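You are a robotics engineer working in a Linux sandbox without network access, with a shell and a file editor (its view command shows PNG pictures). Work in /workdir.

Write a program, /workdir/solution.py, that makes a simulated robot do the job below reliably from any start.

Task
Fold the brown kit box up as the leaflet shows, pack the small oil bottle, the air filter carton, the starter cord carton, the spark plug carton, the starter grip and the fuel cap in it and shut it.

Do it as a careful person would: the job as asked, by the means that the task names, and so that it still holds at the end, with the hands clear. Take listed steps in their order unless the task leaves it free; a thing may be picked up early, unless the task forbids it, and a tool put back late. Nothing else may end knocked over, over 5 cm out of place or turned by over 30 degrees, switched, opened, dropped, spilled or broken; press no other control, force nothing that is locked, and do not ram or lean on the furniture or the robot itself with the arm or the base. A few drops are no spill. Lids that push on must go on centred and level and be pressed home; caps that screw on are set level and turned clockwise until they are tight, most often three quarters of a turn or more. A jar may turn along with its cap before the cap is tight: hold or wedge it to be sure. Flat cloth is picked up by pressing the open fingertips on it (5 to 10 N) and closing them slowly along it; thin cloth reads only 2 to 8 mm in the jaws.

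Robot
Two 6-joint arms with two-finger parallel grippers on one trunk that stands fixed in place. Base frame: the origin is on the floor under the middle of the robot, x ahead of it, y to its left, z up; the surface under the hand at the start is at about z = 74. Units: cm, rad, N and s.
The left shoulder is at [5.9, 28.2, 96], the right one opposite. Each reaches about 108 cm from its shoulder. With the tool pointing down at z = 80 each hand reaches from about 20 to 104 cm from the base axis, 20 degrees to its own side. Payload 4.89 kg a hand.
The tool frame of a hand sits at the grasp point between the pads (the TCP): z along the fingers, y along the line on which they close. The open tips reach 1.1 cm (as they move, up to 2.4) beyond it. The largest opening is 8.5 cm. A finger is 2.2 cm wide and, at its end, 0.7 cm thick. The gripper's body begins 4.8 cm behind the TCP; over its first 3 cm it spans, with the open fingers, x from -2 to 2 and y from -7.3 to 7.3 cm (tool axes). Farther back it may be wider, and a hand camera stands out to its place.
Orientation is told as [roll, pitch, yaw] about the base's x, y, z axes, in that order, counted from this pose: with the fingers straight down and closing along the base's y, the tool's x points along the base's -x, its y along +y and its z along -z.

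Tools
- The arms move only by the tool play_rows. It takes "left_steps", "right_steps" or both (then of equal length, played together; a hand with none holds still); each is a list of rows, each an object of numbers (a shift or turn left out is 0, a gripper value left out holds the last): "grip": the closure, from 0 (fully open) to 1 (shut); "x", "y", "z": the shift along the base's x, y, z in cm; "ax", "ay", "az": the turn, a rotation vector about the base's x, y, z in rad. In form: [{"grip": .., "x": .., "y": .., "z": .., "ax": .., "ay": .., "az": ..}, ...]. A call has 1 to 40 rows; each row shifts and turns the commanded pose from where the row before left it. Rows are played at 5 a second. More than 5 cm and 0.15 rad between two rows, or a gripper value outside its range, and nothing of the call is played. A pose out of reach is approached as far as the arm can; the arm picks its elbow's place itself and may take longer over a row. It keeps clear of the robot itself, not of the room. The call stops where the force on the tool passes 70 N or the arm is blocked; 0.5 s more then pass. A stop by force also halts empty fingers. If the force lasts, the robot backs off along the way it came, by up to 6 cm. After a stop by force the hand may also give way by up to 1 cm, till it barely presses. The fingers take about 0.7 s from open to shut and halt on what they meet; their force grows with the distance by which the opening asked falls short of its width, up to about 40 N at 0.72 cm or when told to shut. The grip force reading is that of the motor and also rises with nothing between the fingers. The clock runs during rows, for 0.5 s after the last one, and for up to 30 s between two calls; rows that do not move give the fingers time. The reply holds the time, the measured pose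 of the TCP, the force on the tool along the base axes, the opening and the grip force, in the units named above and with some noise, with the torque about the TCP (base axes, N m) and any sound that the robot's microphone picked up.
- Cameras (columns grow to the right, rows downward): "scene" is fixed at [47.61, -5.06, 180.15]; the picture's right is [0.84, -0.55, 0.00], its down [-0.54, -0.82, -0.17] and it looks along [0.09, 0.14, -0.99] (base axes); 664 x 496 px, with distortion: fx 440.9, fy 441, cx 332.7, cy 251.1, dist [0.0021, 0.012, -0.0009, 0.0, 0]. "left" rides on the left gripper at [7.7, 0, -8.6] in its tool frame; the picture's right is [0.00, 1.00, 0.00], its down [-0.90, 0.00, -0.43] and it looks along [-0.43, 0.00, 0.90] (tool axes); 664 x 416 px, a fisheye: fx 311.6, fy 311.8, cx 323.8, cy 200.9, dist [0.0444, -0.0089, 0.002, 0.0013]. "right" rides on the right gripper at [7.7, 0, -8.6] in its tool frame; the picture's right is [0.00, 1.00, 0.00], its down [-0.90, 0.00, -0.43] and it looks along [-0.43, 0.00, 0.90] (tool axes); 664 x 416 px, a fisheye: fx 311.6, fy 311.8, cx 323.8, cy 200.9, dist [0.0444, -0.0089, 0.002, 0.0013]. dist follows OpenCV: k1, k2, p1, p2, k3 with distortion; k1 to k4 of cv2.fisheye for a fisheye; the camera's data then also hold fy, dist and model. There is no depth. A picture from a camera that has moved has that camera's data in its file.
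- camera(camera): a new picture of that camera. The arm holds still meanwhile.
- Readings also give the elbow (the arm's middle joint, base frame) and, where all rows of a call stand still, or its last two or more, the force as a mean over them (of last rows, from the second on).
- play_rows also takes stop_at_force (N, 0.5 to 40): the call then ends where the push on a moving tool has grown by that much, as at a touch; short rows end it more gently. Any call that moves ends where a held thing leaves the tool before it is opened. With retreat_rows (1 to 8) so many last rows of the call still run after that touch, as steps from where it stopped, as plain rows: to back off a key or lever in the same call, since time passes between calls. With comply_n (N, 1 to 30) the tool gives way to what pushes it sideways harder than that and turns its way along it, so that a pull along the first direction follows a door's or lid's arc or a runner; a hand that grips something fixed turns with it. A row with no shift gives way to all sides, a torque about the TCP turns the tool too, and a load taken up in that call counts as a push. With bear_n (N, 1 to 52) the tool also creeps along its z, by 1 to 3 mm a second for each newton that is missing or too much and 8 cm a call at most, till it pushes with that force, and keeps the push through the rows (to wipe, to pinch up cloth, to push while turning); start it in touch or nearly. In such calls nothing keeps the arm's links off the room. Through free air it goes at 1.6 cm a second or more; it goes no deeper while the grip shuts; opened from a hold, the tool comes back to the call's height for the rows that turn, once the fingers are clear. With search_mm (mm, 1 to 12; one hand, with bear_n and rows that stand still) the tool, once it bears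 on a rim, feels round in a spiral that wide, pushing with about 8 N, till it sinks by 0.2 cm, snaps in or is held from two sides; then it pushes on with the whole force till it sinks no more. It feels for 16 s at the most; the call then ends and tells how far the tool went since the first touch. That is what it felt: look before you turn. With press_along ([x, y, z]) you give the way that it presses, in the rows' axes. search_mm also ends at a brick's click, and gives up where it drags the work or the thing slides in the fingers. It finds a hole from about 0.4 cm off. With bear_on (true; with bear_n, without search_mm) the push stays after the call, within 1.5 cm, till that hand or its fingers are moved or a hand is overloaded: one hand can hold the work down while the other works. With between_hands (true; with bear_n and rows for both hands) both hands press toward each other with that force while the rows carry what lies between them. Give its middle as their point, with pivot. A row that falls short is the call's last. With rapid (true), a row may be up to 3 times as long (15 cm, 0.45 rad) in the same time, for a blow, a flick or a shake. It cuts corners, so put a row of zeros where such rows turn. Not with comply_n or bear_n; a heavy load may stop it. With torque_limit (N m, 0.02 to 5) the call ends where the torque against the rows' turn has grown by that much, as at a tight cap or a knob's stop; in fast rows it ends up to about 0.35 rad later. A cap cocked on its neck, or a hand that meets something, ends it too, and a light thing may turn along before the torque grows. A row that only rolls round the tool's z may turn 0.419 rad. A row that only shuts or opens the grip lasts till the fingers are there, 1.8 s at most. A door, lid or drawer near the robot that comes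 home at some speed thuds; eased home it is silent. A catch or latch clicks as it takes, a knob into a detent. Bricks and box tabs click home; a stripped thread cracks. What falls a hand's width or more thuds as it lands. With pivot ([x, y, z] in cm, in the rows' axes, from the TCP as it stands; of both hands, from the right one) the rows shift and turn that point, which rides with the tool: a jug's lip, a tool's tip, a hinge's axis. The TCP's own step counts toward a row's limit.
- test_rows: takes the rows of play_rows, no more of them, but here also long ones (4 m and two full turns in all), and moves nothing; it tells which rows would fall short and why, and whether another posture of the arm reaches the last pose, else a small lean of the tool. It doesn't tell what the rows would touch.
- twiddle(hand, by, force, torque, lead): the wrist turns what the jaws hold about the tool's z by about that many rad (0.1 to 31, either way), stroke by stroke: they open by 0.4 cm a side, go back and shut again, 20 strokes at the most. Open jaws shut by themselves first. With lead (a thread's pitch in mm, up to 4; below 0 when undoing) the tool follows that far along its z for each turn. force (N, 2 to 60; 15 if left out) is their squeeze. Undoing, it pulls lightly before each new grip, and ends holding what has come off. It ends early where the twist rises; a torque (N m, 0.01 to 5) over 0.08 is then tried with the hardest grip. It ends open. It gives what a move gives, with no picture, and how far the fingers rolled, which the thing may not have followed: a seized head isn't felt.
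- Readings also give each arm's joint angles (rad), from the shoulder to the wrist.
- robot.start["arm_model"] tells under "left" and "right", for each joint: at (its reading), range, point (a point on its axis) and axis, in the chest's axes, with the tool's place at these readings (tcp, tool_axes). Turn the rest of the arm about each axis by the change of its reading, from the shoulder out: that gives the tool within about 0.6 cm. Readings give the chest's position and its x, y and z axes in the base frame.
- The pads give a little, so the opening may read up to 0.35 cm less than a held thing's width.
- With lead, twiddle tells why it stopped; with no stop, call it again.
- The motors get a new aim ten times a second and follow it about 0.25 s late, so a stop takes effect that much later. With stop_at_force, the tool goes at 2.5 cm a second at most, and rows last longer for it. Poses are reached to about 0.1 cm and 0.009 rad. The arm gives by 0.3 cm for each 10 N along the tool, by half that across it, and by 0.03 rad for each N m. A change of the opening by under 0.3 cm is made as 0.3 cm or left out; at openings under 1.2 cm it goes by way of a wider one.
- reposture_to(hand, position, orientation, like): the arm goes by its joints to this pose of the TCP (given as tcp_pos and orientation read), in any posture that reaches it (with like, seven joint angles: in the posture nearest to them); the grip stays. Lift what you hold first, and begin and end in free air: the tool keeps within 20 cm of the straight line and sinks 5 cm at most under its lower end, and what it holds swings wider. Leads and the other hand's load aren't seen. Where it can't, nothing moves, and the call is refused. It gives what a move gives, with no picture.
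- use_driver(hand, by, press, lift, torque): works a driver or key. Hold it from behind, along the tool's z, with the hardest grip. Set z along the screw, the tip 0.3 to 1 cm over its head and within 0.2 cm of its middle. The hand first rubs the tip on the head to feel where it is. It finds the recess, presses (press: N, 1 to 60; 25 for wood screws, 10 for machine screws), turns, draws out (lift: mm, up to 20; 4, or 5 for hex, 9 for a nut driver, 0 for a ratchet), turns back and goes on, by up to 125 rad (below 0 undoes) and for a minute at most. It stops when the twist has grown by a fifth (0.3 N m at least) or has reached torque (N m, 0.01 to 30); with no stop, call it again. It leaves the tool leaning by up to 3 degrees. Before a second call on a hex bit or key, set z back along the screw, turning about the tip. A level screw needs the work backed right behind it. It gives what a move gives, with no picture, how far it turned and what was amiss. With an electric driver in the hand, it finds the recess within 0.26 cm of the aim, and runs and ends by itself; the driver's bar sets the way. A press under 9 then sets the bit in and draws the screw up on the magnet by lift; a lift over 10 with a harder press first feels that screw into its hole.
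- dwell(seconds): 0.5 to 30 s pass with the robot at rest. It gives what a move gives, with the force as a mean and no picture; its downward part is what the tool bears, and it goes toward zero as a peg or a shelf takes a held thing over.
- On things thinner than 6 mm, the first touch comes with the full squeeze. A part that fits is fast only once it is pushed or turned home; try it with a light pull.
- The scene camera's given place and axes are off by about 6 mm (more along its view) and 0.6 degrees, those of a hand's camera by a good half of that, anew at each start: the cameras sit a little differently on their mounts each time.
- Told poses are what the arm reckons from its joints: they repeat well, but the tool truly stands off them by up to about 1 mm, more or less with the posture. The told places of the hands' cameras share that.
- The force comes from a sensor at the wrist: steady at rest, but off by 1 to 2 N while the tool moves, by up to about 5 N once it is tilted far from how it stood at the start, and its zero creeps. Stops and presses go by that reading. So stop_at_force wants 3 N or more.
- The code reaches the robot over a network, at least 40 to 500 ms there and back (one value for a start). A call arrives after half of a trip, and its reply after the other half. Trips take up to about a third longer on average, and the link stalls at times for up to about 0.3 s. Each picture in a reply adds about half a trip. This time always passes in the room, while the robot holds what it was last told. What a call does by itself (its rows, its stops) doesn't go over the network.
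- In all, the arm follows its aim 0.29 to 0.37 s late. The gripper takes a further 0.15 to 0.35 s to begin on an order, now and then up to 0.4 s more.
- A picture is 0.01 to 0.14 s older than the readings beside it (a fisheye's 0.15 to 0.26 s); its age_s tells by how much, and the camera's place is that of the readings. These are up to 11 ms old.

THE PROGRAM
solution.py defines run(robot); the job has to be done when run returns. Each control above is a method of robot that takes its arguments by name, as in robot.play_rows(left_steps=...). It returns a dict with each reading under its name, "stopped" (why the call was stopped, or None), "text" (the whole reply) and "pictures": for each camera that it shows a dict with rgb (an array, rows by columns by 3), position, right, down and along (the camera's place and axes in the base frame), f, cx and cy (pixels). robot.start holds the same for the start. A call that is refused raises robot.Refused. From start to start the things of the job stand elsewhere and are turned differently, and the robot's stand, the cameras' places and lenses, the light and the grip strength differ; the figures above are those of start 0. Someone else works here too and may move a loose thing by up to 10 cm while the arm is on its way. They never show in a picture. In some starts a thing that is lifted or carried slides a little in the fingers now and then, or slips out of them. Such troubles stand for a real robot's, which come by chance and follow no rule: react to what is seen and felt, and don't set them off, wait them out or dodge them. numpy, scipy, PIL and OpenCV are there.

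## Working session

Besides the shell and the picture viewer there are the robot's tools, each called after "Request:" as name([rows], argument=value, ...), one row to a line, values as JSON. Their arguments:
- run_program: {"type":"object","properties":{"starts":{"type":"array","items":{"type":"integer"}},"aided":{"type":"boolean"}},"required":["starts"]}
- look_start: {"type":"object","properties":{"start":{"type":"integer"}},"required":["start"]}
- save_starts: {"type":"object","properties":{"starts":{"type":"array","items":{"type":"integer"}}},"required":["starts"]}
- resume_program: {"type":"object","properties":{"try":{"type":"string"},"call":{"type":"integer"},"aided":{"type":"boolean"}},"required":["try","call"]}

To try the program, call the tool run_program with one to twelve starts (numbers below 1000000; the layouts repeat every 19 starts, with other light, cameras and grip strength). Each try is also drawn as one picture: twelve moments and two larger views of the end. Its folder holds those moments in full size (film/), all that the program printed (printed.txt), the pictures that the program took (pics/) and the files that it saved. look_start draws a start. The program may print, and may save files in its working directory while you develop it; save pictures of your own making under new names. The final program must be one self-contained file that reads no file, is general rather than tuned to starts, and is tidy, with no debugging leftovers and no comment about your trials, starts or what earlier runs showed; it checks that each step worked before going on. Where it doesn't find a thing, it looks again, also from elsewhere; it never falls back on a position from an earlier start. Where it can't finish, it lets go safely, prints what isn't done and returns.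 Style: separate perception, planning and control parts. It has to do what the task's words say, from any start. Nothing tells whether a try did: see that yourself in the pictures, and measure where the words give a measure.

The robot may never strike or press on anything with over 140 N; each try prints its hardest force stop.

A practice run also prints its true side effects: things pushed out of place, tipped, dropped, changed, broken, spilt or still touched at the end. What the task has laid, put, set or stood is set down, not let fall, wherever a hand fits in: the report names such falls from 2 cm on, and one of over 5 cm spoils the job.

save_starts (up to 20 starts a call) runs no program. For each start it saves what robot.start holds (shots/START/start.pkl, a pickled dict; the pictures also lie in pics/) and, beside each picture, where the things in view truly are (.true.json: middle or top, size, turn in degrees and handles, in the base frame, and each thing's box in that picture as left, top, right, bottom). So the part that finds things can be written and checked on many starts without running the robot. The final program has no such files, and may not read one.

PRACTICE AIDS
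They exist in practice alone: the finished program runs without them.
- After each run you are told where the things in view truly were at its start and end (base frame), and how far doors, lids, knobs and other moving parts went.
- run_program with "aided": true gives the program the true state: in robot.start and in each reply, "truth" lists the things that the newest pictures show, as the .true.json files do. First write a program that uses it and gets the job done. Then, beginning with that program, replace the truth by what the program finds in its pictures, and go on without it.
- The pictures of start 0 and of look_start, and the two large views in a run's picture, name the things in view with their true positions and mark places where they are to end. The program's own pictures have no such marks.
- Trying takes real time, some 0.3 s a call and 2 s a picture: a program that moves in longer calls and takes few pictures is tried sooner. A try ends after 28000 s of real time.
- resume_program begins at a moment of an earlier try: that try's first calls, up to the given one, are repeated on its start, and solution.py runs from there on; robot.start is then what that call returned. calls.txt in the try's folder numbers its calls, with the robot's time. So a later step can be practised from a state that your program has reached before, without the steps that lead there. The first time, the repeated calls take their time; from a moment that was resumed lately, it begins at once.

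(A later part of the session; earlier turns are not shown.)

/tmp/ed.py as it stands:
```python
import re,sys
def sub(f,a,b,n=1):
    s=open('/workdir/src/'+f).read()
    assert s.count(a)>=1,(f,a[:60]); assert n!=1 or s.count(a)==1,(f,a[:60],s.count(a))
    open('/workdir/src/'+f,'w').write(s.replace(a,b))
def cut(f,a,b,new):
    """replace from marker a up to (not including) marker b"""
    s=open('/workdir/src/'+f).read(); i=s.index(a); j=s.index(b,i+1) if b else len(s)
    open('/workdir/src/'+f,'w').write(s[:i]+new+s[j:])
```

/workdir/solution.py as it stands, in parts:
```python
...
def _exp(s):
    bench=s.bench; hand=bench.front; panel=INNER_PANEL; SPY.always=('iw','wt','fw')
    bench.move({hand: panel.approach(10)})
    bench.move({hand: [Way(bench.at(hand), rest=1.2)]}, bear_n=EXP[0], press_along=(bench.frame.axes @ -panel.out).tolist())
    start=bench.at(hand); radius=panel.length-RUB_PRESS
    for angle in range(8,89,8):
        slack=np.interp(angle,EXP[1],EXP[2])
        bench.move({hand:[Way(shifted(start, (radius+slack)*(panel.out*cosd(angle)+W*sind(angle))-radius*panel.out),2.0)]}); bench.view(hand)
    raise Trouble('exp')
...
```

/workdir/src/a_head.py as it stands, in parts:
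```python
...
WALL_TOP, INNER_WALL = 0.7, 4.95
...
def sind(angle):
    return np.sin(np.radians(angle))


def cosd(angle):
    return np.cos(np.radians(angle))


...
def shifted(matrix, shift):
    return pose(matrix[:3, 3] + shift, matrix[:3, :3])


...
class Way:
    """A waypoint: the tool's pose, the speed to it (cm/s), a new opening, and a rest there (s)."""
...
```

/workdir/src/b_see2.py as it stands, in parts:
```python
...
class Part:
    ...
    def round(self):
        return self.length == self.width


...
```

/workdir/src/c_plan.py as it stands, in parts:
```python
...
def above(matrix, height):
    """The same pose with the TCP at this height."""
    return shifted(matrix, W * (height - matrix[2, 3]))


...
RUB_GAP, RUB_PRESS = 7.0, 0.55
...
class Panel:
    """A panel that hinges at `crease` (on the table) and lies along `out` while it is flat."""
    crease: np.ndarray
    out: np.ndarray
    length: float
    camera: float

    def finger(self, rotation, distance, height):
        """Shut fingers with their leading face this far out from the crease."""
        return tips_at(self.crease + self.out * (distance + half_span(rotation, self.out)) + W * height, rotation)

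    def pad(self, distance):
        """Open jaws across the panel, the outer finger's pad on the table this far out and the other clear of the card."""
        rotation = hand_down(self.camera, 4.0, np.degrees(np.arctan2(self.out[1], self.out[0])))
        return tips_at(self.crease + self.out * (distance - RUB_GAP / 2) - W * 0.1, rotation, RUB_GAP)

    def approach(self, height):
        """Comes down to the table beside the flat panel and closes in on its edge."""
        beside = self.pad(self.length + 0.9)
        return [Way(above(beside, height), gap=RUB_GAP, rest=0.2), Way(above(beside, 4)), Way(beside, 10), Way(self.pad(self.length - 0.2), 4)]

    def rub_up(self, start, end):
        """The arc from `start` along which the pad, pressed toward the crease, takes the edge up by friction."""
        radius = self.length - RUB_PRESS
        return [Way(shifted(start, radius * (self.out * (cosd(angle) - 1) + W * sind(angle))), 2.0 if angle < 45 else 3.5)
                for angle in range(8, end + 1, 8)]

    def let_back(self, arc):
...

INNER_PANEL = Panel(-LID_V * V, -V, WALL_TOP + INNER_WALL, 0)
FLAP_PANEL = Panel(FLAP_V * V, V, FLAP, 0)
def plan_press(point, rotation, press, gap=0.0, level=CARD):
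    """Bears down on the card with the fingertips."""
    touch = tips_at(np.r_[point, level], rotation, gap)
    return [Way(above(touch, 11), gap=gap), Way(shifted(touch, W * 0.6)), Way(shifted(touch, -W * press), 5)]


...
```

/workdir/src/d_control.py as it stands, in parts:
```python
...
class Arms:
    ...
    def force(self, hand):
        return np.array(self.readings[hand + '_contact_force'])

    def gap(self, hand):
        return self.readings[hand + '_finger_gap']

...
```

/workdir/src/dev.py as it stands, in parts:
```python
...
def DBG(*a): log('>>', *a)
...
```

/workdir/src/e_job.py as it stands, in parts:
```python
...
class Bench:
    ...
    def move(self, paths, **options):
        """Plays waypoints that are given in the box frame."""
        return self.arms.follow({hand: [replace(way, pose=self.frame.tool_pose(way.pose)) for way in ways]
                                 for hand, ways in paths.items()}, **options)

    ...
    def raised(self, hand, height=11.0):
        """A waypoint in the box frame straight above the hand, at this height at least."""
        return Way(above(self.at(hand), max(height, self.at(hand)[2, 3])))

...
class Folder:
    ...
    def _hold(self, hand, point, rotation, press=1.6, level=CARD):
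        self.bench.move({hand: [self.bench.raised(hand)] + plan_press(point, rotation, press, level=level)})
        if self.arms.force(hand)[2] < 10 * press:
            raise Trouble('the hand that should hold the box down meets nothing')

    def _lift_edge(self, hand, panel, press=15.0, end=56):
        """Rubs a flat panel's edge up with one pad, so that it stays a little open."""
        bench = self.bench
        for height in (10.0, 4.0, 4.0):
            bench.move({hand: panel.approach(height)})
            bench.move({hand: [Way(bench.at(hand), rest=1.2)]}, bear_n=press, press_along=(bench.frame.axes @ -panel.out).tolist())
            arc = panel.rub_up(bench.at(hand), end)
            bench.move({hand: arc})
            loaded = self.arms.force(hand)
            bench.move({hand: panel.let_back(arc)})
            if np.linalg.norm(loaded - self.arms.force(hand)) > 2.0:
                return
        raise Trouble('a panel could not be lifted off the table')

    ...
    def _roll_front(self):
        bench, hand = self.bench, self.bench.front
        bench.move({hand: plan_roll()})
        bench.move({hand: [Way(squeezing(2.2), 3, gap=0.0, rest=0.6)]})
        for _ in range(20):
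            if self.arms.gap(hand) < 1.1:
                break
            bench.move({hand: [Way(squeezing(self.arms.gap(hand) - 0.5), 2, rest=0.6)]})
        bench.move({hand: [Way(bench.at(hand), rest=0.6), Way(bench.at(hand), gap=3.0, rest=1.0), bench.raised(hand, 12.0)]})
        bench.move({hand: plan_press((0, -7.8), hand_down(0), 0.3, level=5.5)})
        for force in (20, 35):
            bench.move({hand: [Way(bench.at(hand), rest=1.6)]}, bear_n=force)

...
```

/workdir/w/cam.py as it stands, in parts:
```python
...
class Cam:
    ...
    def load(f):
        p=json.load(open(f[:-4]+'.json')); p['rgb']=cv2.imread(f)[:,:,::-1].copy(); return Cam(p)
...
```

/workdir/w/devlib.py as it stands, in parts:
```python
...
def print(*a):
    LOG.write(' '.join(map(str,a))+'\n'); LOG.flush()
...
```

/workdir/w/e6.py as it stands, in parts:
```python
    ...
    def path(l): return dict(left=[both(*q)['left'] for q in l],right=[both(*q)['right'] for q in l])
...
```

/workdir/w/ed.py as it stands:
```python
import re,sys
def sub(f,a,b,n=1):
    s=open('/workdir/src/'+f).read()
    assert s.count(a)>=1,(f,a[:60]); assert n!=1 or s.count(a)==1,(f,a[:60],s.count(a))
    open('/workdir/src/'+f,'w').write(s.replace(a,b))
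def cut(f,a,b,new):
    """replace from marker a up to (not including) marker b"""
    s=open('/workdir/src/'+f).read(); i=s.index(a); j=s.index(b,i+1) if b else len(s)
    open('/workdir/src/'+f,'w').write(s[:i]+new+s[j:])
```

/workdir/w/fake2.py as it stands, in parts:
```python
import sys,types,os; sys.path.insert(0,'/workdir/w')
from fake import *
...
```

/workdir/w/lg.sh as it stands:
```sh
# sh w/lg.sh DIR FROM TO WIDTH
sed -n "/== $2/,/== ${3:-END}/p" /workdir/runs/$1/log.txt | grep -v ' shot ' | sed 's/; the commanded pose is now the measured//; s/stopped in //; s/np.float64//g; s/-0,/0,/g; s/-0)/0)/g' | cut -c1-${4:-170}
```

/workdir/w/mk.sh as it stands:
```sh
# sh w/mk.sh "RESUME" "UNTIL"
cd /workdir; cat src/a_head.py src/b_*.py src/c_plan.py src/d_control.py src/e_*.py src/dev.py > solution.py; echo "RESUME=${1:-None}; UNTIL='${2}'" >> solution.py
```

```bash
cd /workdir && sed -i 's/^EXP=.*/EXP=(15,[8,24],[0,0.3])/' solution.py && sed -i 's/; bench.view(hand)$//' solution.py && sed -i 's/^        bench.move({hand:\[Way(shifted(start, (radius+slack)\(.*\)$/        bench.move({hand:[Way(shifted(start, (radius+slack)\1; bench.view(hand)/' solution.py && tail -8 solution.py
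```

```text
    bench.move({hand: [Way(bench.at(hand), rest=1.2)]}, bear_n=EXP[0], press_along=(bench.frame.axes @ -panel.out).tolist())
    start=bench.at(hand); radius=panel.length-RUB_PRESS
    for angle in range(8,89,8):
        slack=np.interp(angle,EXP[1],EXP[2])
        bench.move({hand:[Way(shifted(start, (radius+slack)*(panel.out*cosd(angle)+W*sind(angle))-radius*panel.out),2.0)]}); bench.view(hand)
    raise Trouble('exp')
Folder._grip_inner_wall=_exp
EXP=(15,[8,24],[0,0.3])
```

Request:
resume_program(try="046_start36", call=83, aided=true)

```text
start 36: the program ran to its end; ended at 234 s after 26 calls; force stops 0; side effects: none; picture: runs/048_start36/film.png
truly, at the start (base frame, cm): brown kit box middle [74.3, -5.8, 74.1], turned -164.0 degrees; small oil bottle middle [75.1, -48.9, 75.0], turned -97.0 degrees; brown kit box inside top [74.3, -6.0, 74.3], turned -164.0 degrees; air filter carton middle [87.3, 24.4, 75.0], turned 102.0 degrees; starter cord carton middle [55.8, 32.2, 75.0], turned -1.0 degrees; spark plug carton middle [96.6, 30.0, 75.1], turned 126.0 degrees; starter grip middle [54.5, -26.7, 74.9], turned 87.0 degrees; fuel cap middle [82.2, -42.7, 75.0], turned 102.0 degrees; brown kit box right lid wing middle [68.5, -29.6, 74.1], turned to 0.0 degrees (shut 90.0, open 0.0); brown kit box right back ear middle [64.6, -19.8, 74.1], turned to 0.0 degrees (shut 90.0, open 0.0); brown kit box lid middle [80.1, -25.9, 74.1], turned to 0.0 degrees (shut 90.0, open 0.0); brown kit box back wall middle [77.3, -16.1, 74.1], turned to -0.0 degrees (shut 90.0, open 0.0); brown kit box right side middle [61.6, -9.5, 74.1], turned to 0.0 degrees (shut 90.0, open 0.0); brown kit box lid flap middle [82.8, -35.3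, 74.1], turned to 0.0 degrees (shut 90.0, open 0.0); brown kit box inner wall middle [69.7, 10.0, 74.1], turned to -0.0 degrees (shut 90.0, open 0.0); brown kit box wall top middle [70.5, 7.2, 74.1], turned to -0.0 degrees (shut 90.0, open 0.0)
truly, at the end (base frame, cm): brown kit box middle [64.2, -0.4, 74.1], turned -180.0 degrees; small oil bottle middle [75.1, -48.9, 75.0], turned -97.0 degrees; brown kit box inside top [64.2, -0.5, 74.3], turned -180.0 degrees; air filter carton middle [87.3, 24.4, 75.0], turned 102.0 degrees; starter cord carton middle [55.8, 32.2, 75.0], turned -1.0 degrees; spark plug carton middle [94.1, 29.6, 75.1], turned 111.0 degrees; starter grip middle [56.6, -41.8, 74.9], turned 87.0 degrees; fuel cap middle [82.2, -42.7, 75.0], turned 102.0 degrees; brown kit box left front ear middle [72.0, 7.6, 76.9], turned to 88.4 degrees (shut 90.0, open 0.0); brown kit box inner wall middle [64.1, 15.4, 76.2], turned to 4.5 degrees (shut 90.0, open 0.0); brown kit box right front ear middle [56.3, 7.5, 76.8], turned to 87.8 degrees (shut 90.0, open 0.0); brown kit box left back ear middle [72.2, -8.2, 76.9], turned to 87.6 degrees (shut 90.0, open 0.0); brown kit box right back ear middle [56.3, -8.4, 76.8], turned to 86.4 degrees (shut 90.0, open 0.0); brown kit box front wall middle [64.1, 10.4, 74.2], turned to 0.1 degrees (shut 90.0, open 0.0); brown kit box wall top middle [64.1, 13.2, 74.4], turned to 35.8 degrees (shut 90.0, open 0.0); brown kit box left side middle [75.0, -0.3, 76.7], turned to 86.3 degrees (shut 90.0, open 0.0)
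truly, parts that move: brown kit box right lid wing turns from 90 (shut) to 0 (open) degrees: 0 at the start, 0 to 0 on the way, 0 at the end; brown kit box right back ear turns from 90 (shut) to 0 (open) degrees: 0 at the start, 0 to 86.4 on the way, 86.4 at the end; brown kit box lid turns from 90 (shut) to 0 (open) degrees: 0 at the start, -0.2 to 0 on the way, -0.2 at the end; brown kit box back wall turns from 90 (shut) to 0 (open) degrees: -0 at the start, -0 to 0.2 on the way, 0 at the end; brown kit box right side turns from 90 (shut) to 0 (open) degrees: 0 at the start, 0 to 87.7 on the way, 87.7 at the end; brown kit box lid flap turns from 90 (shut) to 0 (open) degrees: 0 at the start, 0 to 0 on the way, 0 at the end; brown kit box inner wall turns from 90 (shut) to 0 (open) degrees: -0 at the start, -0 to 16.6 on the way, 4.5 at the end; brown kit box wall top turns from 90 (shut) to 0 (open) degrees: -0 at the start, -0.2 to 74.4 on the way, 35.8 at the end
Stopped because exp. Not done: folding the front wall, creasing the wings and the flap, raising the lid, packing, shutting the lid.
```

```bash
cd /workdir && grep -v shot runs/048*/log.txt | cut -c1-160 | head -20
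```

```text
/workdir/runs/048_start36
== fold_front call 83 t 205 err(-0.2,0.0,0.3) 
#84  209s L(-0.0,-15.4,1.9) F(1,-5,3) g7.1/3 iw=0 wt=0 fw=0 lbe=88 rbe=86 lfe=88 rfe=88 ls=86 box=(64.2, -0.3, 74.1, -180.0, 0)
#85  211s L(-0.1,-15.2,1.8) F(0,-13,1) g7.3/7 iw=0 wt=0 fw=0
#86  212s L(-0.0,-15.2,2.4) F(0,-13,0) g7.3/7 iw=2 wt=2 fw=1
#88  214s L(-0.1,-15.0,3.3) F(1,-13,1) g7.3/8 iw=7 wt=7 fw=1 box=(64.3, -0.3, 74.1, -180.0, 0)
#90  215s L(-0.1,-14.8,4.0) F(1,-13,1) g7.3/7 iw=10 wt=10 fw=2
#92  216s L(-0.1,-14.5,4.6) F(-1,-13,2) g7.3/7 iw=12 wt=12 fw=4
#94  217s L(-0.1,-14.1,5.4) F(1,-12,3) g7.3/8 iw=15 wt=18 fw=4
#96  218s L(-0.0,-13.5,5.8) F(1,-10,4) g7.3/6 iw=16 wt=31 fw=0
#98  220s L(-0.1,-12.9,6.3) F(1,-9,5) g7.2/6 iw=16 wt=39 fw=0
#100  221s L(-0.0,-12.3,6.7) F(2,-8,7) g7.3/6 iw=16 wt=46 fw=0
#102  222s L(-0.1,-11.6,7.0) F(2,-7,8) g7.3/6 iw=17 wt=54 fw=0
#104  223s L(-0.1,-10.9,7.2) F(2,-7,12) g7.3/7 iw=17 fw=0 wt=61
#106  224s L(-0.0,-9.9,6.6) F(-0,-3,2) g7.1/2 iw=14 fw=3 wt=74
== FAIL fold_front Trouble('exp') iw=14 wt=74 fw=3 lbe=88 rbe=86 lfe=88 rfe=88 ls=86 box=(64.3, -0.4, 74.1, -180.0, 0) rs=88
#108  228s L(0.0,-9.9,24.0) F(0,-0,-0) g8.1/0 fw=0 wt=36
#109  234s R(0.1,3.5,24.0) F(-1,-1,-2) g1.0/0 iw=4 fw=0 wt=36 box=(64.2, -0.4, 74.1, -180.0, 0)
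== END t 234 iw=4 wt=36 lbe=88 rbe=86 lfe=88 rfe=88 ls=86 box=(64.2, -0.4, 74.1, -180.0, 0) rs=88
== parts oil[-10.9, 48.5, 1.0] filt[-23.1, -24.8, 1.0] cord[8.4, -32.6, 1.0] plug[-29.9, -30.0, 1.1] star[7.6, 41.4, 0.9] fuel[-18.0, 42.3, 1.0]
```

```bash
cd /workdir && sed -i 's/^EXP=.*/EXP=(15,[8,32],[0,0.6])/' solution.py
```

```text
(no output)
```

Request:
resume_program(try="046_start36", call=83, aided=true)

```text
start 36: the program ran to its end; ended at 235 s after 26 calls; force stops 0; side effects: none; picture: runs/049_start36/film.png
truly, at the start (base frame, cm): brown kit box middle [74.3, -5.8, 74.1], turned -164.0 degrees; small oil bottle middle [75.1, -48.9, 75.0], turned -97.0 degrees; brown kit box inside top [74.3, -6.0, 74.3], turned -164.0 degrees; air filter carton middle [87.3, 24.4, 75.0], turned 102.0 degrees; starter cord carton middle [55.8, 32.2, 75.0], turned -1.0 degrees; spark plug carton middle [96.6, 30.0, 75.1], turned 126.0 degrees; starter grip middle [54.5, -26.7, 74.9], turned 87.0 degrees; fuel cap middle [82.2, -42.7, 75.0], turned 102.0 degrees; brown kit box right lid wing middle [68.5, -29.6, 74.1], turned to 0.0 degrees (shut 90.0, open 0.0); brown kit box right back ear middle [64.6, -19.8, 74.1], turned to 0.0 degrees (shut 90.0, open 0.0); brown kit box lid middle [80.1, -25.9, 74.1], turned to 0.0 degrees (shut 90.0, open 0.0); brown kit box back wall middle [77.3, -16.1, 74.1], turned to -0.0 degrees (shut 90.0, open 0.0); brown kit box right side middle [61.6, -9.5, 74.1], turned to 0.0 degrees (shut 90.0, open 0.0); brown kit box lid flap middle [82.8, -35.3, 74.1], turned to 0.0 degrees (shut 90.0, open 0.0); brown kit box inner wall middle [69.7, 10.0, 74.1], turned to -0.0 degrees (shut 90.0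, open 0.0); brown kit box wall top middle [70.5, 7.2, 74.1], turned to -0.0 degrees (shut 90.0, open 0.0)
truly, at the end (base frame, cm): brown kit box middle [64.2, -0.3, 74.1], turned -180.0 degrees; small oil bottle middle [75.1, -48.9, 75.0], turned -97.0 degrees; brown kit box inside top [64.2, -0.5, 74.3], turned -180.0 degrees; air filter carton middle [87.3, 24.4, 75.0], turned 102.0 degrees; starter cord carton middle [55.8, 32.2, 75.0], turned -1.0 degrees; spark plug carton middle [94.1, 29.6, 75.1], turned 111.0 degrees; starter grip middle [56.6, -41.8, 74.9], turned 87.0 degrees; fuel cap middle [82.2, -42.7, 75.0], turned 102.0 degrees; brown kit box left front ear middle [72.1, 7.6, 76.9], turned to 88.4 degrees (shut 90.0, open 0.0); brown kit box right front ear middle [56.3, 7.5, 76.8], turned to 87.8 degrees (shut 90.0, open 0.0); brown kit box left back ear middle [72.2, -8.2, 76.9], turned to 87.6 degrees (shut 90.0, open 0.0); brown kit box right back ear middle [56.3, -8.4, 76.8], turned to 86.4 degrees (shut 90.0, open 0.0); brown kit box inner wall middle [64.1, 16.0, 75.0], turned to -1.4 degrees (shut 90.0, open 0.0); brown kit box front wall middle [64.1, 10.4, 74.2], turned to 0.6 degrees (shut 90.0, open 0.0); brown kit box wall top middle [64.1, 13.3, 74.3], turned to 15.3 degrees (shut 90.0, open 0.0); brown kit box left side middle [75.0, -0.3, 76.7], turned to 86.3 degrees (shut 90.0, open 0.0)
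truly, parts that move: brown kit box right lid wing turns from 90 (shut) to 0 (open) degrees: 0 at the start, 0 to 0 on the way, 0 at the end; brown kit box right back ear turns from 90 (shut) to 0 (open) degrees: 0 at the start, 0 to 86.4 on the way, 86.4 at the end; brown kit box lid turns from 90 (shut) to 0 (open) degrees: 0 at the start, -0.2 to 0 on the way, -0.2 at the end; brown kit box back wall turns from 90 (shut) to 0 (open) degrees: -0 at the start, -0 to 0.2 on the way, 0 at the end; brown kit box right side turns from 90 (shut) to 0 (open) degrees: 0 at the start, 0 to 87.7 on the way, 87.7 at the end; brown kit box lid flap turns from 90 (shut) to 0 (open) degrees: 0 at the start, 0 to 0 on the way, 0 at the end; brown kit box inner wall turns from 90 (shut) to 0 (open) degrees: -0 at the start, -1.4 to 14.7 on the way, -1.4 at the end; brown kit box wall top turns from 90 (shut) to 0 (open) degrees: -0 at the start, -0.2 to 35.1 on the way, 15.3 at the end
Stopped because exp. Not done: folding the front wall, creasing the wings and the flap, raising the lid, packing, shutting the lid.
```

```bash
cd /workdir && grep -v shot runs/049*/log.txt | cut -c1-160 | head -16
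```

```text
/workdir/runs/049_start36
== fold_front call 83 t 205 err(-0.2,0.0,0.3) 
#84  209s L(-0.0,-15.4,1.9) F(1,-5,3) g7.1/3 iw=0 wt=0 fw=0 lbe=88 rbe=86 lfe=88 rfe=88 ls=86 box=(64.2, -0.3, 74.1, -180.0, 0)
#85  211s L(-0.1,-15.2,1.8) F(0,-13,1) g7.3/7 iw=0 wt=0 fw=0
#86  212s L(-0.0,-15.2,2.4) F(0,-13,0) g7.3/7 iw=2 wt=2 fw=1
#88  214s L(-0.1,-15.0,3.3) F(2,-12,1) g7.3/7 iw=6 wt=7 fw=2 box=(64.3, -0.3, 74.1, -180.0, 0)
#90  215s L(-0.1,-14.9,3.9) F(1,-12,1) g7.3/6 iw=8 wt=8 fw=4
#92  216s L(-0.1,-14.7,4.8) F(1,-7,0) g7.2/4 iw=8 wt=8 fw=8
#94  217s L(-0.1,-14.4,5.4) F(0,-10,2) g7.2/6 iw=11 wt=12 fw=9
#96  219s L(-0.1,-13.8,6.1) F(1,-10,3) g7.3/6 iw=15 wt=20 fw=8 box=(64.3, -0.4, 74.1, -180.0, 0)
#98  220s L(-0.0,-13.1,6.5) F(-1,-8,3) g7.2/5 iw=15 wt=35 fw=3
#100  222s L(0.1,-12.2,6.8) F(1,0,-1) g8.0/0 wt=15 fw=1 iw=-1
#102  223s L(-0.1,-11.7,7.2) F(1,0,-1) g7.0/0 fw=1 wt=15 iw=-1
#104  224s L(-0.1,-11.0,7.3) F(0,-0,-0) g7.0/0 fw=1 wt=15 iw=-1
#106  226s L(-0.0,-10.1,7.5) F(1,0,-0) g7.0/0 fw=1 wt=15 iw=-1 box=(64.3, -0.3, 74.1, -180.0, 0)
== FAIL fold_front Trouble('exp') iw=-1 wt=15 fw=1 lbe=88 rbe=86 lfe=88 rfe=88 ls=86 box=(64.3, -0.3, 74.1, -180.0, 0) rs=88
```

```bash
cd /workdir && for d in runs/046_* runs/045_*; do echo -n "$d: "; awk '/== shut_lid/{f=1} f' $d/log.txt | sed -n '2,3p' | cut -c1-90 | tr '\n' ' '; echo; done; sh w/lg.sh 046_start31 crease_lid END 170 | head -30
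```

```text
runs/046_start21: #239  600s L(-0.0,-9.5,7.1) F(1,3,6) g0.0/29  #240  608s R(0.1,6.3,8.1) F(2,2,2) g8.4/2 lid=48 bw=90 lf=49 
runs/046_start22: #209  553s L(0.0,-9.6,7.1) F(3,-0,10) g0.0/21  #210  562s R(0.0,6.4,8.1) F(-2,1,3) g8.3/1 lid=47 bw=90 
runs/046_start26: #246  615s L(-0.0,-9.6,7.0) F(1,1,11) g0.0/32  #247  624s R(0.0,6.3,8.1) F(-4,2,1) g8.3/2 lid=48 bw=90 
runs/046_start27: #234  605s L(-0.1,-9.6,7.0) F(-2,1,12) g0.0/19  #235  614s R(0.1,6.3,8.2) F(-1,-1,6) g8.3/2 lid=48 bw=90 
runs/046_start28: #240  593s L(-0.1,-9.5,7.0) F(2,2,8) g0.0/30  #241  602s R(0.1,6.3,8.1) F(1,3,2) g8.4/1 lid=49 bw=90 
runs/046_start29: #234  547s L(0.1,-9.6,7.0) F(5,5,10) g0.0/22  #235  556s R(0.1,6.3,8.1) F(0,1,1) g8.3/1 lid=48 bw=90 lbe=90 
runs/046_start31: 
runs/046_start33: #231  556s L(-0.0,-9.6,7.0) F(2,0,5) g0.0/28  == FAIL shut_lid Trouble('the hand that should hold the box down meets nothing') rlw=98 lf 
runs/046_start35: #238  572s R(-0.1,-9.6,7.1) F(-1,1,6) g0.0/22  #239  581s L(0.0,6.3,8.1) F(-1,1,4) g8.4/1 lid=48 bw=90 lbe=90 
runs/046_start36: 
runs/046_start37: #221  546s L(0.0,-9.6,7.0) F(5,2,9) g0.0/33  #222  555s R(0.0,6.3,8.1) F(-0,2,1) g8.3/2 lid=48 bw=90 
runs/046_start47: #240  623s L(0.1,-9.6,7.1) F(3,3,10) g0.0/33  #241  632s R(0.0,6.4,8.1) F(0,1,2) g8.3/2 lid=49 bw=90 lf=49 
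runs/045_start0: #243  588s L(0.0,-9.0,28.0) F(-0,0,0) g8.5/0 R(-0.0,19.5,28.0) F(1,-0,-0) g8.5/0  #244  shot left  
runs/045_start1: #223  575s L(-0.0,-9.0,28.0) F(-1,-0,0) g8.5/0 R(0.0,19.5,28.0) F(0,-0,-0) g8.5/0  #224  shot left  
runs/045_start11: #253  622s L(0.1,-8.9,28.0) F(-1,-1,-1) g8.5/0 R(-0.0,19.5,28.0) F(-0,0,-0) g8.5/0  #254  shot left  
runs/045_start13: #219  519s L(-0.0,-9.0,28.0) F(-0,-1,1) g8.5/0 R(-0.1,19.5,28.0) F(0,-1,1) g8.5/0  #220  shot left  
runs/045_start15: #218  544s L(0.1,-8.9,28.0) F(0,-0,1) g8.5/0 R(-0.0,19.5,28.0) F(1,0,0) g8.5/0  #219  shot left  
runs/045_start17: #238  557s L(0.0,-9.1,28.0) F(1,0,1) g8.5/0 R(-0.1,19.5,28.0) F(-0,1,-0) g8.5/0  #239  shot left  
runs/045_start2: #244  621s L(-0.0,-9.0,28.0) F(0,-0,-0) g8.5/0 R(0.0,19.5,28.0) F(-0,-0,-0) g8.5/0  #245  shot left  
runs/045_start4: #238  601s L(-0.0,-8.9,28.0) F(-0,-0,-0) g8.5/0 R(0.1,19.5,28.1) F(0,1,1) g8.5/0  #239  shot left  
runs/045_start5: #229  575s L(0.0,-8.9,28.0) F(-0,-1,-1) g8.5/0 R(-0.0,19.5,28.0) F(-0,0,-1) g8.5/0  #230  shot left  
runs/045_start6: #219  611s L(-0.0,19.5,28.0) F(1,0,-0) g8.5/0 R(-0.0,-9.0,28.0) F(0,-0,-1) g8.5/0  #220  shot left  
runs/045_start7: #258  652s L(-0.1,-9.0,27.9) F(0,-0,-0) g8.5/0 R(-0.1,19.5,27.9) F(-1,-0,1) g8.5/0  #259  shot left  
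runs/045_start9: 
== crease_lid call 94 t 283 err(0.1,-0.1,0.2) rlw=1 wt=92 iw=88 fw=89 lfe=90 rfe=90 ls=90 lbe=90 rs=90 rbe=89
#95  288s L(-0.0,-9.0,28.0) F(0,0,-1) g8.5/0 R(-0.0,19.4,27.9) F(1,0,0) g8.5/0 box=(54.6, 6.4, 74.1, -180.0, 0)
>> sharpen True err(-0.1,0.0,0.1) [0.9, 1.0]
#98  291s R(-0.0,31.0,23.9) F(0,0,1) g8.5/0 
#99  296s L(0.0,18.3,2.3) F(6,-4,30) g0.0/16 
#100  298s R(0.0,29.3,11.6) F(1,-1,1) g8.5/0 
#101  301s R(11.3,23.5,1.7) F(13,-1,2) g7.2/7 box=(54.6, 6.4, 74.2, -180.0, 0)
#102  304s R(11.3,23.5,1.7) F(15,-1,0) g7.3/8 
#103  308s R(9.2,23.5,4.9) F(1,0,0) g7.0/0 rlw=3 ls=89 box=(54.7, 6.4, 74.2, -180.0, 0)
#104  310s R(12.5,23.6,3.8) F(0,0,1) g7.0/0 
#105  312s R(11.3,23.6,1.7) F(13,-1,0) g7.2/6 
#106  315s R(11.3,23.6,1.7) F(16,0,1) g7.3/7 
#107  318s R(9.1,23.6,4.9) F(1,0,0) g7.0/0 rlw=4
#108  320s R(12.5,23.5,3.8) F(0,0,0) g7.0/0 
#109  323s R(11.3,23.4,1.7) F(13,-1,0) g7.2/6 
#110  325s R(11.3,23.4,1.7) F(15,0,0) g7.3/8 
#111  329s R(9.1,23.5,4.8) F(1,0,0) g7.0/0 
#112  330s R(12.5,23.4,3.8) F(0,1,0) g7.0/0 
== FAIL crease_lid Trouble('a panel could not be lifted off the table') rlw=4 wt=92 iw=88 fw=89 lfe=90 rfe=90 box=(54.7, 6.4, 74.2, -180.0, 0) ls=89 lbe=90 rs=90 rbe=89
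#113  336s L(-0.0,18.2,24.0) F(0,-1,-2) g1.0/0 rs=89
#114  341s R(12.5,23.5,24.0) F(1,0,0) g8.0/0 
== END t 341 rlw=4 wt=92 iw=88 fw=89 lfe=90 rfe=90 box=(54.7, 6.4, 74.2, -180.0, 0) ls=89 lbe=90 rs=89 rbe=89
```

```bash
cd /workdir && for d in runs/046_* runs/045_*; do echo -n "$d: "; awk '/== crease_lid/{f=1} f' $d/log.txt | grep '^#' | sed -n '5,8p' | cut -d' ' -f3- | sed 's/box=(\([0-9.]*\),[^)]*)/x\1/; s/ g[0-9.]*\/[0-9]*//' | cut -c1-48 | tr '\n' '|'; echo; done; python - <<'E'
import pickle,glob
for d in sorted(glob.glob('/workdir/runs/046_*')):
    try:
        s=pickle.load(open(d+'/state_crease_lid.pkl','rb')); print(d[-7:], round(s['edge'],2), [round(x,2) for x in s['frame']], round(s['frame'][0]-s['edge'],2))
    except Exception as e: print(d,e)
E
```

```text
runs/046_start21: 264s L(0.0,18.4,2.4) F(6,0,28) x59.3|266s R(-0.1,29.3,11.7) F(-0,1,0) |269s R(11.1,23.6,1.8) F(9,2,0) |272s R(11.0,23.5,1.7) F(15,0,-0) |
runs/046_start22: 228s L(0.1,18.3,2.3) F(7,-3,25) |230s R(0.1,29.2,11.7) F(0,-0,1) |233s R(11.0,23.5,1.8) F(4,-0,1) |235s R(10.6,23.5,1.7) F(13,0,-0) x59.8|
runs/046_start26: 294s L(0.1,18.4,2.3) F(5,-1,29) |295s R(0.0,29.3,11.7) F(-1,1,-0) |298s R(10.9,23.5,1.8) F(5,1,-0) x54.1|300s R(10.8,23.5,1.7) F(16,2,1) x54.2|
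runs/046_start27: 278s L(0.1,18.5,2.3) F(3,-1,30) x59.4|280s R(0.1,29.3,11.7) F(-0,-1,1) |283s R(11.0,23.5,1.9) F(3,-1,-1) rlw=1|285s R(10.6,23.6,1.8) F(12,1,1) rlw=0 x59.5|
runs/046_start28: 281s L(0.1,18.4,2.3) F(2,-1,24) |283s R(0.0,29.3,11.8) F(0,1,0) |286s R(11.1,23.5,1.9) F(6,1,1) |288s R(10.8,23.5,1.9) F(13,2,3) x69.7|
runs/046_start29: 254s L(0.1,18.2,2.3) F(9,-1,28) x58.2|255s R(0.1,29.3,11.8) F(1,1,-0) |258s R(11.1,23.5,1.7) F(6,0,1) x58.2|260s R(10.8,23.6,1.7) F(12,1,0) x58.3|
runs/046_start31: 296s L(0.0,18.3,2.3) F(6,-4,30) |298s R(0.0,29.3,11.6) F(1,-1,1) |301s R(11.3,23.5,1.7) F(13,-1,2) x54.6|304s R(11.3,23.5,1.7) F(15,-1,0) |
runs/046_start33: 238s L(-0.0,18.3,2.2) F(6,-2,24) |239s R(0.1,29.3,11.6) F(-0,0,0) |242s R(11.4,23.5,1.7) F(15,3,-1) |244s R(10.7,23.5,1.8) F(13,3,3) x64.6|
runs/046_start35: 266s R(-0.0,18.5,2.3) F(4,-0,26) |267s L(0.0,29.2,11.7) F(-0,0,0) x64.2|270s L(11.0,23.5,1.8) F(3,0,0) |272s L(10.6,23.6,1.8) F(13,2,0) x64.3|
runs/046_start36: 
runs/046_start37: 217s L(-0.1,18.3,2.3) F(6,1,25) |219s R(0.1,29.3,11.8) F(-1,1,-0) |222s R(11.0,23.5,1.9) F(3,0,1) x64.6|224s R(10.7,23.5,1.9) F(12,2,0) x64.8|
runs/046_start47: 276s L(-0.0,18.4,2.3) F(6,-1,25) |278s R(0.0,29.3,11.7) F(0,1,-0) |281s R(11.0,23.5,1.9) F(5,2,2) x69.5|284s R(10.6,23.5,1.8) F(13,2,3) x69.7|
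runs/045_start0: 292s L(-0.0,18.5,2.3) F(7,-3,31) x64.1|295s R(0.1,29.3,11.7) F(0,1,-1) |298s R(11.0,23.5,1.9) F(6,0,0) x64.1|300s R(10.8,23.6,1.8) F(12,2,0) x64.2|
runs/045_start1: 252s L(0.0,18.2,2.3) F(9,-3,32) |253s R(0.1,29.3,11.8) F(-1,-0,0) |256s R(11.0,23.6,1.9) F(5,0,1) x59.1|259s R(9.9,23.6,2.1) F(3,1,5) |
runs/045_start11: 318s L(-0.1,18.4,2.3) F(5,-4,26) x54.1|319s R(0.0,29.3,11.7) F(0,-0,-1) |322s R(11.0,23.5,1.7) F(6,-0,0) x54.1|324s R(10.8,23.6,1.7) F(15,3,1) x54.2|
runs/045_start13: 233s L(0.1,18.3,2.3) F(7,-2,31) x53.9|235s R(0.1,29.2,11.7) F(0,0,0) |238s R(10.9,23.5,1.8) F(4,2,0) x53.9|240s R(10.6,23.5,1.8) F(12,2,0) rlw=1 x54.0|
runs/045_start15: 244s L(0.0,18.3,2.3) F(6,-4,28) |245s R(-0.0,29.2,11.7) F(1,0,0) |248s R(11.0,23.4,1.8) F(5,1,2) x50.1|250s R(10.6,23.5,1.8) F(14,2,0) x50.2|
runs/045_start17: 236s L(-0.1,18.3,2.2) F(2,-1,23) |237s R(0.0,29.3,11.7) F(-0,0,1) x65.0|240s R(11.0,23.5,1.8) F(5,1,2) x65.0|242s R(10.7,23.5,1.8) F(13,3,2) x65.1|
runs/045_start2: 286s L(0.0,18.4,2.4) F(6,-2,32) x59.2|288s R(0.0,29.2,11.7) F(0,-0,1) |291s R(11.1,23.5,1.8) F(5,-0,1) x59.2|294s R(11.0,23.5,1.6) F(14,1,-0) |
runs/045_start4: 271s L(0.1,18.4,2.3) F(6,-3,27) |272s R(0.1,29.2,11.7) F(1,0,0) |276s R(11.4,23.5,1.7) F(16,1,3) |278s R(11.5,23.5,1.7) F(15,-1,2) |
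runs/045_start5: 245s L(0.1,18.5,2.3) F(7,-2,29) |246s R(-0.0,29.3,11.7) F(-0,-0,0) |249s R(11.3,23.5,1.8) F(13,-1,-0) |252s R(10.7,23.6,1.8) F(12,2,3) x50.7|
runs/045_start6: 271s R(-0.0,18.3,2.3) F(9,-4,30) |273s L(0.1,29.3,11.8) F(0,-1,0) |276s L(11.0,23.5,1.8) F(5,-1,2) x55.0|278s L(10.7,23.6,1.8) F(13,-1,2) |
runs/045_start7: 300s L(0.0,18.5,2.3) F(6,-2,29) |301s R(0.1,29.4,11.7) F(-1,1,-0) |304s R(11.0,23.6,1.8) F(4,-1,0) x54.1|307s R(10.5,23.7,1.7) F(13,2,1) rlw=1 x54.3|
runs/045_start9: 278s L(0.1,18.4,2.3) F(5,-4,25) x69.9|279s R(0.1,29.2,11.7) F(0,1,1) |282s R(11.0,23.5,1.8) F(5,-1,3) x69.9|285s R(10.7,23.5,1.8) F(14,3,2) x70.0|
start21 44.58 [np.float64(59.21), np.float64(7.75), np.float64(-89.57)] 14.63
start22 44.16 [np.float64(59.49), np.float64(0.37), np.float64(-90.93)] 15.33
start26 39.61 [np.float64(54.06), np.float64(8.19), np.float64(-89.64)] 14.45
start27 44.47 [np.float64(59.32), np.float64(8.04), np.float64(-90.06)] 14.85
start28 54.46 [np.float64(69.66), np.float64(3.23), np.float64(-87.78)] 15.19
start29 44.47 [np.float64(58.26), np.float64(6.85), np.float64(-88.61)] 13.79
start31 39.57 [np.float64(54.63), np.float64(6.49), np.float64(-89.85)] 15.06
start33 49.36 [np.float64(64.23), np.float64(8.1), np.float64(-88.85)] 14.87
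start35 49.22 [np.float64(64.09), np.float64(-7.19), np.float64(90.49)] 14.86
/workdir/runs/046_start36 [Errno 2] No such file or directory: '/workdir/runs/046_start36/state_crease_lid.pkl'
start37 49.42 [np.float64(64.53), np.float64(6.31), np.float64(-90.86)] 15.1
start47 54.43 [np.float64(69.39), np.float64(3.28), np.float64(-87.79)] 14.96
```

```bash
cd /workdir && python - <<'E'
import sys
sys.path.insert(0,'/workdir/w')
from ed import *
sub('c_plan.py','''    def pad(self, distance):
        """Open jaws across the panel, the outer finger's pad on the table this far out and the other clear of the card."""''','''    def pad(self, distance, level):
        """Open jaws across the panel, the outer finger's pad this far out and this high, the other clear of the card."""''')
sub('c_plan.py','''(distance - RUB_GAP / 2) - W * 0.1, rotation''','''(distance - RUB_GAP / 2) + W * level, rotation''')
sub('c_plan.py','''    def approach(self, height):
        """Comes down to the table beside the flat panel and closes in on its edge."""
        beside = self.pad(self.length + 0.9)
        return [Way(above(beside, height), gap=RUB_GAP, rest=0.2), Way(above(beside, 4)), Way(beside, 10), Way(self.pad(self.length - 0.2), 4)]

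    def rub_up(self, start, end):
        """The arc from `start` along which the pad, pressed toward the crease, takes the edge up by friction."""
        radius = self.length - RUB_PRESS
        return [Way(shifted(start, radius * (self.out * (cosd(angle) - 1) + W * sind(angle))), 2.0 if angle < 45 else 3.5)
                for angle in range(8, end + 1, 8)]
''','''    def approach(self, height, level):
        """Comes down to the table beside the flat panel and closes in on its edge."""
        beside, touching = self.pad(self.length + 0.9, level), self.pad(self.length - 0.2, level)
        return [Way(above(beside, height), gap=RUB_GAP, rest=0.2), Way(above(beside, 4)), Way(beside, 10), Way(touching, 4)]

    def rub_up(self, start, end):
        """The arc from `start` along which the pad, pressed toward the crease, takes the edge up by friction."""
        radius, ways = self.length - RUB_PRESS, []
        for angle in range(8, end + 1, 8):
            eased = radius + np.interp(angle, [8, 24, 44, 60], [0, self.ease, self.ease, self.ease / 2])
            ways.append(Way(shifted(start, eased * (self.out * cosd(angle) + W * sind(angle)) - radius * self.out), 2.0 if angle < 45 else 3.5))
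        return ways
''')
sub('c_plan.py','''    """A panel that hinges at `crease` (on the table) and lies along `out` while it is flat."""
    crease: np.ndarray
    out: np.ndarray
    length: float
    camera: float
''','''    """A panel that hinges at `crease` (on the table) and lies along `out` while it is flat.

    One with a second crease across it would buckle there, so the push on its edge has to `ease` off as it rises.
    """
    crease: np.ndarray
    out: np.ndarray
    length: float
    camera: float
    ease: float = 0.0
''')
sub('c_plan.py','''WALL_TOP + INNER_WALL, 0)''','''WALL_TOP + INNER_WALL, 0, ease=0.3)''')
sub('e_job.py','''        self.bench.move({hand: [self.bench.raised(hand)] + plan_press(point, rotation, press, level=level)})
        if self.arms.force(hand)[2] < 10 * press:
''','''        *approach, bearing = plan_press(point, rotation, press, level=level)
        self.bench.move({hand: [self.bench.raised(hand)] + approach})
        free = self.arms.force(hand)
        self.bench.move({hand: [bearing]})
        DBG('hold', press, self.arms.force(hand) - free)
        if (self.arms.force(hand) - free)[2] < 5 * press:
''')
sub('e_job.py','''        """Rubs a flat panel's edge up with one pad, so that it stays a little open."""
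        bench = self.bench
        for height in (10.0, 4.0, 4.0):
            bench.move({hand: panel.approach(height)})
''','''        """Rubs a flat panel's edge up with one pad, so that it stays a little open.

        A pad that is too low may catch on the table's edge and one too high miss the card's, so each try has its own level.
        """
        bench = self.bench
        for height, level in ((10.0, -0.1), (4.0, 0.1), (4.0, -0.2), (4.0, 0.2), (4.0, 0.0)):
            bench.move({hand: panel.approach(height, level)})
''')
sub('e_job.py','''        for _ in range(20):
            if self.arms.gap(hand) < 1.1:''','''        for _ in range(8):
            if self.arms.gap(hand) < 1.1:''')
E
for d in runs/046_* runs/045_*; do echo -n "$d: "; awk '/== fold_front/{f=1} /== crease_lid/{f=0} f' $d/log.txt | grep -c '^#' ; done | tr '\n' ' '
sh w/mk.sh "('046_start31','crease_lid')" crease_lid
```

```text
runs/046_start21: 16 runs/046_start22: 16 runs/046_start26: 16 runs/046_start27: 16 runs/046_start28: 15 runs/046_start29: 16 runs/046_start31: 16 runs/046_start33: 15 runs/046_start35: 15 runs/046_start36: 78 runs/046_start37: 16 runs/046_start47: 15 runs/045_start0: 16 runs/045_start1: 16 runs/045_start11: 15 runs/045_start13: 17 runs/045_start15: 16 runs/045_start17: 16 runs/045_start2: 16 runs/045_start4: 16 runs/045_start5: 16 runs/045_start6: 16 runs/045_start7: 16 runs/045_start9: 15 
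```

Request:
resume_program(try="046_start31", call=94, aided=true)

```text
start 31: the program ran to its end; ended at 361 s after 29 calls; force stops 0; side effects: none; picture: runs/050_start31/film.png
truly, at the start (base frame, cm): brown kit box middle [55.9, 17.7, 74.1], turned -165.0 degrees; small oil bottle middle [58.7, -26.5, 75.0], turned 90.0 degrees; brown kit box inside top [56.0, 17.5, 74.3], turned -165.0 degrees; air filter carton middle [77.1, 50.1, 75.0], turned 8.0 degrees; starter cord carton middle [74.3, 40.7, 75.0], turned 178.0 degrees; spark plug carton middle [46.7, 41.9, 75.1], turned -114.0 degrees; starter grip middle [44.7, -20.3, 74.9], turned -130.0 degrees; fuel cap middle [72.1, -25.6, 75.0], turned 19.0 degrees; brown kit box right lid wing middle [49.6, -6.0, 74.1], turned to 0.0 degrees (shut 90.0, open 0.0); brown kit box lid flap middle [63.8, -11.9, 74.1], turned to 0.0 degrees (shut 90.0, open 0.0); brown kit box wall top middle [52.4, 30.9, 74.1], turned to -0.0 degrees (shut 90.0, open 0.0); brown kit box inner wall middle [51.7, 33.6, 74.1], turned to -0.0 degrees (shut 90.0, open 0.0); brown kit box front wall middle [53.2, 28.1, 74.1], turned to -0.0 degrees (shut 90.0, open 0.0); brown kit box lid middle [61.3, -2.5, 74.1], turned to 0.0 degrees (shut 90.0, open 0.0); brown kit box left front ear middle [65.9, 31.5, 74.1], turned to -0.0 degrees (shut 90.0, open 0.0); brown kit box right front ear middle [40.4, 24.7, 74.1], turned to -0.0 degrees (shut 90.0, open 0.0)
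truly, at the end (base frame, cm): brown kit box middle [54.7, 6.4, 74.2], turned -180.0 degrees; small oil bottle middle [60.6, -35.1, 75.0], turned 91.0 degrees; brown kit box inside top [54.7, 6.3, 74.3], turned -180.0 degrees; air filter carton middle [77.1, 50.1, 75.0], turned 8.0 degrees; starter cord carton middle [74.3, 40.7, 75.0], turned 178.0 degrees; spark plug carton middle [46.7, 41.9, 75.1], turned -114.0 degrees; starter grip middle [46.5, -34.1, 74.9], turned -130.0 degrees; fuel cap middle [72.1, -25.6, 75.0], turned 19.0 degrees; brown kit box right lid wing middle [42.6, -14.9, 74.2], turned to 2.4 degrees (shut 90.0, open 0.0); brown kit box lid middle [54.8, -14.5, 74.1], turned to 0.0 degrees (shut 90.0, open 0.0); brown kit box right back ear middle [46.9, -1.5, 76.7], turned to 88.8 degrees (shut 90.0, open 0.0); brown kit box left back ear middle [62.5, -1.3, 76.7], turned to 90.0 degrees (shut 90.0, open 0.0); brown kit box back wall middle [54.7, -4.3, 74.1], turned to -0.0 degrees (shut 90.0, open 0.0); brown kit box lid flap middle [54.8, -24.2, 74.2], turned to 0.3 degrees (shut 90.0, open 0.0); brown kit box left lid wing middle [66.9, -14.7, 74.2], turned to 0.4 degrees (shut 90.0, open 0.0); brown kit box right side middle [44.0, 6.4, 76.7], turned to 89.4 degrees (shut 90.0, open 0.0)
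truly, parts that move: brown kit box right lid wing turns from 90 (shut) to 0 (open) degrees: 0 at the start, 0 to 2.4 on the way, 2.4 at the end; brown kit box lid flap turns from 90 (shut) to 0 (open) degrees: 0 at the start, 0 to 0.3 on the way, 0.3 at the end; brown kit box wall top turns from 90 (shut) to 0 (open) degrees: -0 at the start, -0 to 97.5 on the way, 91.7 at the end; brown kit box inner wall turns from 90 (shut) to 0 (open) degrees: -0 at the start, -0 to 109.1 on the way, 87.5 at the end; brown kit box front wall turns from 90 (shut) to 0 (open) degrees: -0 at the start, -0.1 to 90.5 on the way, 89.4 at the end; brown kit box lid turns from 90 (shut) to 0 (open) degrees: 0 at the start, -0.1 to 0.1 on the way, 0 at the end; brown kit box left front ear turns from 90 (shut) to 0 (open) degrees: -0 at the start, -51.8 to 157.7 on the way, 89.6 at the end; brown kit box right front ear turns from 90 (shut) to 0 (open) degrees: -0 at the start, -53.4 to 157.7 on the way, 89.6 at the end
Stopped because a panel could not be lifted off the table. Not done: creasing the wings and the flap, raising the lid, packing, shutting the lid.
```

```bash
cd /workdir && grep -v shot runs/050*/log.txt | cut -c1-160 | head -60
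```

```text
/workdir/runs/050_start31
== crease_lid call 94 t 284 err(0.1,-0.1,0.2) 
#95  288s L(0.0,-8.9,28.0) F(-0,0,-1) g8.5/0 R(-0.0,19.4,27.9) F(1,0,0) g8.5/0 wt=92 fw=89 iw=88 lfe=90 rfe=90 lbe=90 rbe=89 box=(54.6, 6.4, 74.1, -180.0, 0)
>> sharpen True err(-0.1,0.0,0.1) [0.89, 1.0]
#98  291s R(0.0,31.0,24.0) F(-0,-1,0) g8.5/0 rlw=1
#99  296s L(-0.1,18.4,3.2) F(-0,-0,-1) g0.0/16 ls=90
#100  297s L(-0.1,18.3,2.3) F(6,-3,30) g0.0/15 
>> hold 1.6 [-6.6  3.1 31.1]
#101  299s R(0.0,29.3,11.7) F(1,-0,1) g8.5/0 
#102  302s R(11.3,23.5,1.8) F(11,-1,-0) g7.2/5 
#103  305s R(11.2,23.5,1.7) F(14,0,0) g7.2/6 box=(54.6, 6.4, 74.2, -180.0, 0)
#104  308s R(9.1,23.5,4.8) F(1,-1,0) g7.0/0 rlw=0 ls=89
#105  310s R(12.5,23.6,3.9) F(1,-0,0) g7.0/0 
#106  312s R(10.9,23.6,2.1) F(3,-0,2) g7.0/2 
#107  315s R(9.6,23.6,2.2) F(2,-0,3) g7.0/2 
#108  318s R(7.9,23.6,5.1) F(1,0,0) g7.0/0 
#109  320s R(11.1,23.5,4.2) F(0,0,0) g7.0/0 
#110  322s R(11.3,23.5,1.6) F(15,-1,1) g7.3/8 
#111  325s R(11.3,23.5,1.6) F(16,-1,1) g7.3/8 
#112  328s R(9.2,23.5,4.7) F(1,-0,0) g7.0/0 
#113  330s R(12.5,23.5,3.7) F(-0,0,1) g7.0/0 
#114  332s R(10.8,23.5,2.1) F(2,-0,1) g7.0/1 box=(54.7, 6.4, 74.2, -180.0, 0)
#115  335s R(9.5,23.5,2.2) F(3,0,2) g7.0/1 
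#116  338s R(7.8,23.5,5.2) F(1,-0,0) g7.0/0 
#117  340s R(10.9,23.4,4.2) F(-0,0,1) g7.0/0 
#118  342s R(11.2,23.5,1.8) F(12,0,1) g7.2/6 
#119  345s R(10.9,23.5,1.8) F(8,0,2) g7.1/3 
#120  348s R(9.1,23.5,4.9) F(0,-1,0) g7.0/0 rlw=2
#121  350s R(12.2,23.5,3.9) F(0,-0,0) g7.0/0 
== FAIL crease_lid Trouble('a panel could not be lifted off the table') wt=92 fw=89 iw=88 lfe=90 rfe=90 lbe=90 rbe=89 box=(54.7, 6.4, 74.2, -180.0, 0) rlw=2 ls=
#122  356s L(-0.0,18.3,24.0) F(0,0,-3) g1.0/0 rs=89
#123  360s R(12.3,23.5,24.0) F(1,-0,-0) g8.0/0 
== END t 360 wt=92 fw=89 iw=88 lfe=90 rfe=90 lbe=90 rbe=89 box=(54.7, 6.4, 74.2, -180.0, 0) rlw=2 ls=89 rs=89
== parts oil[-5.9, 41.5, 1.0] filt[-22.4, -43.7, 1.0] cord[-19.6, -34.3, 1.0] plug[8.0, -35.5, 1.1] star[8.2, 40.5, 0.9] fuel[-17.4, 32.0, 1.0]
```

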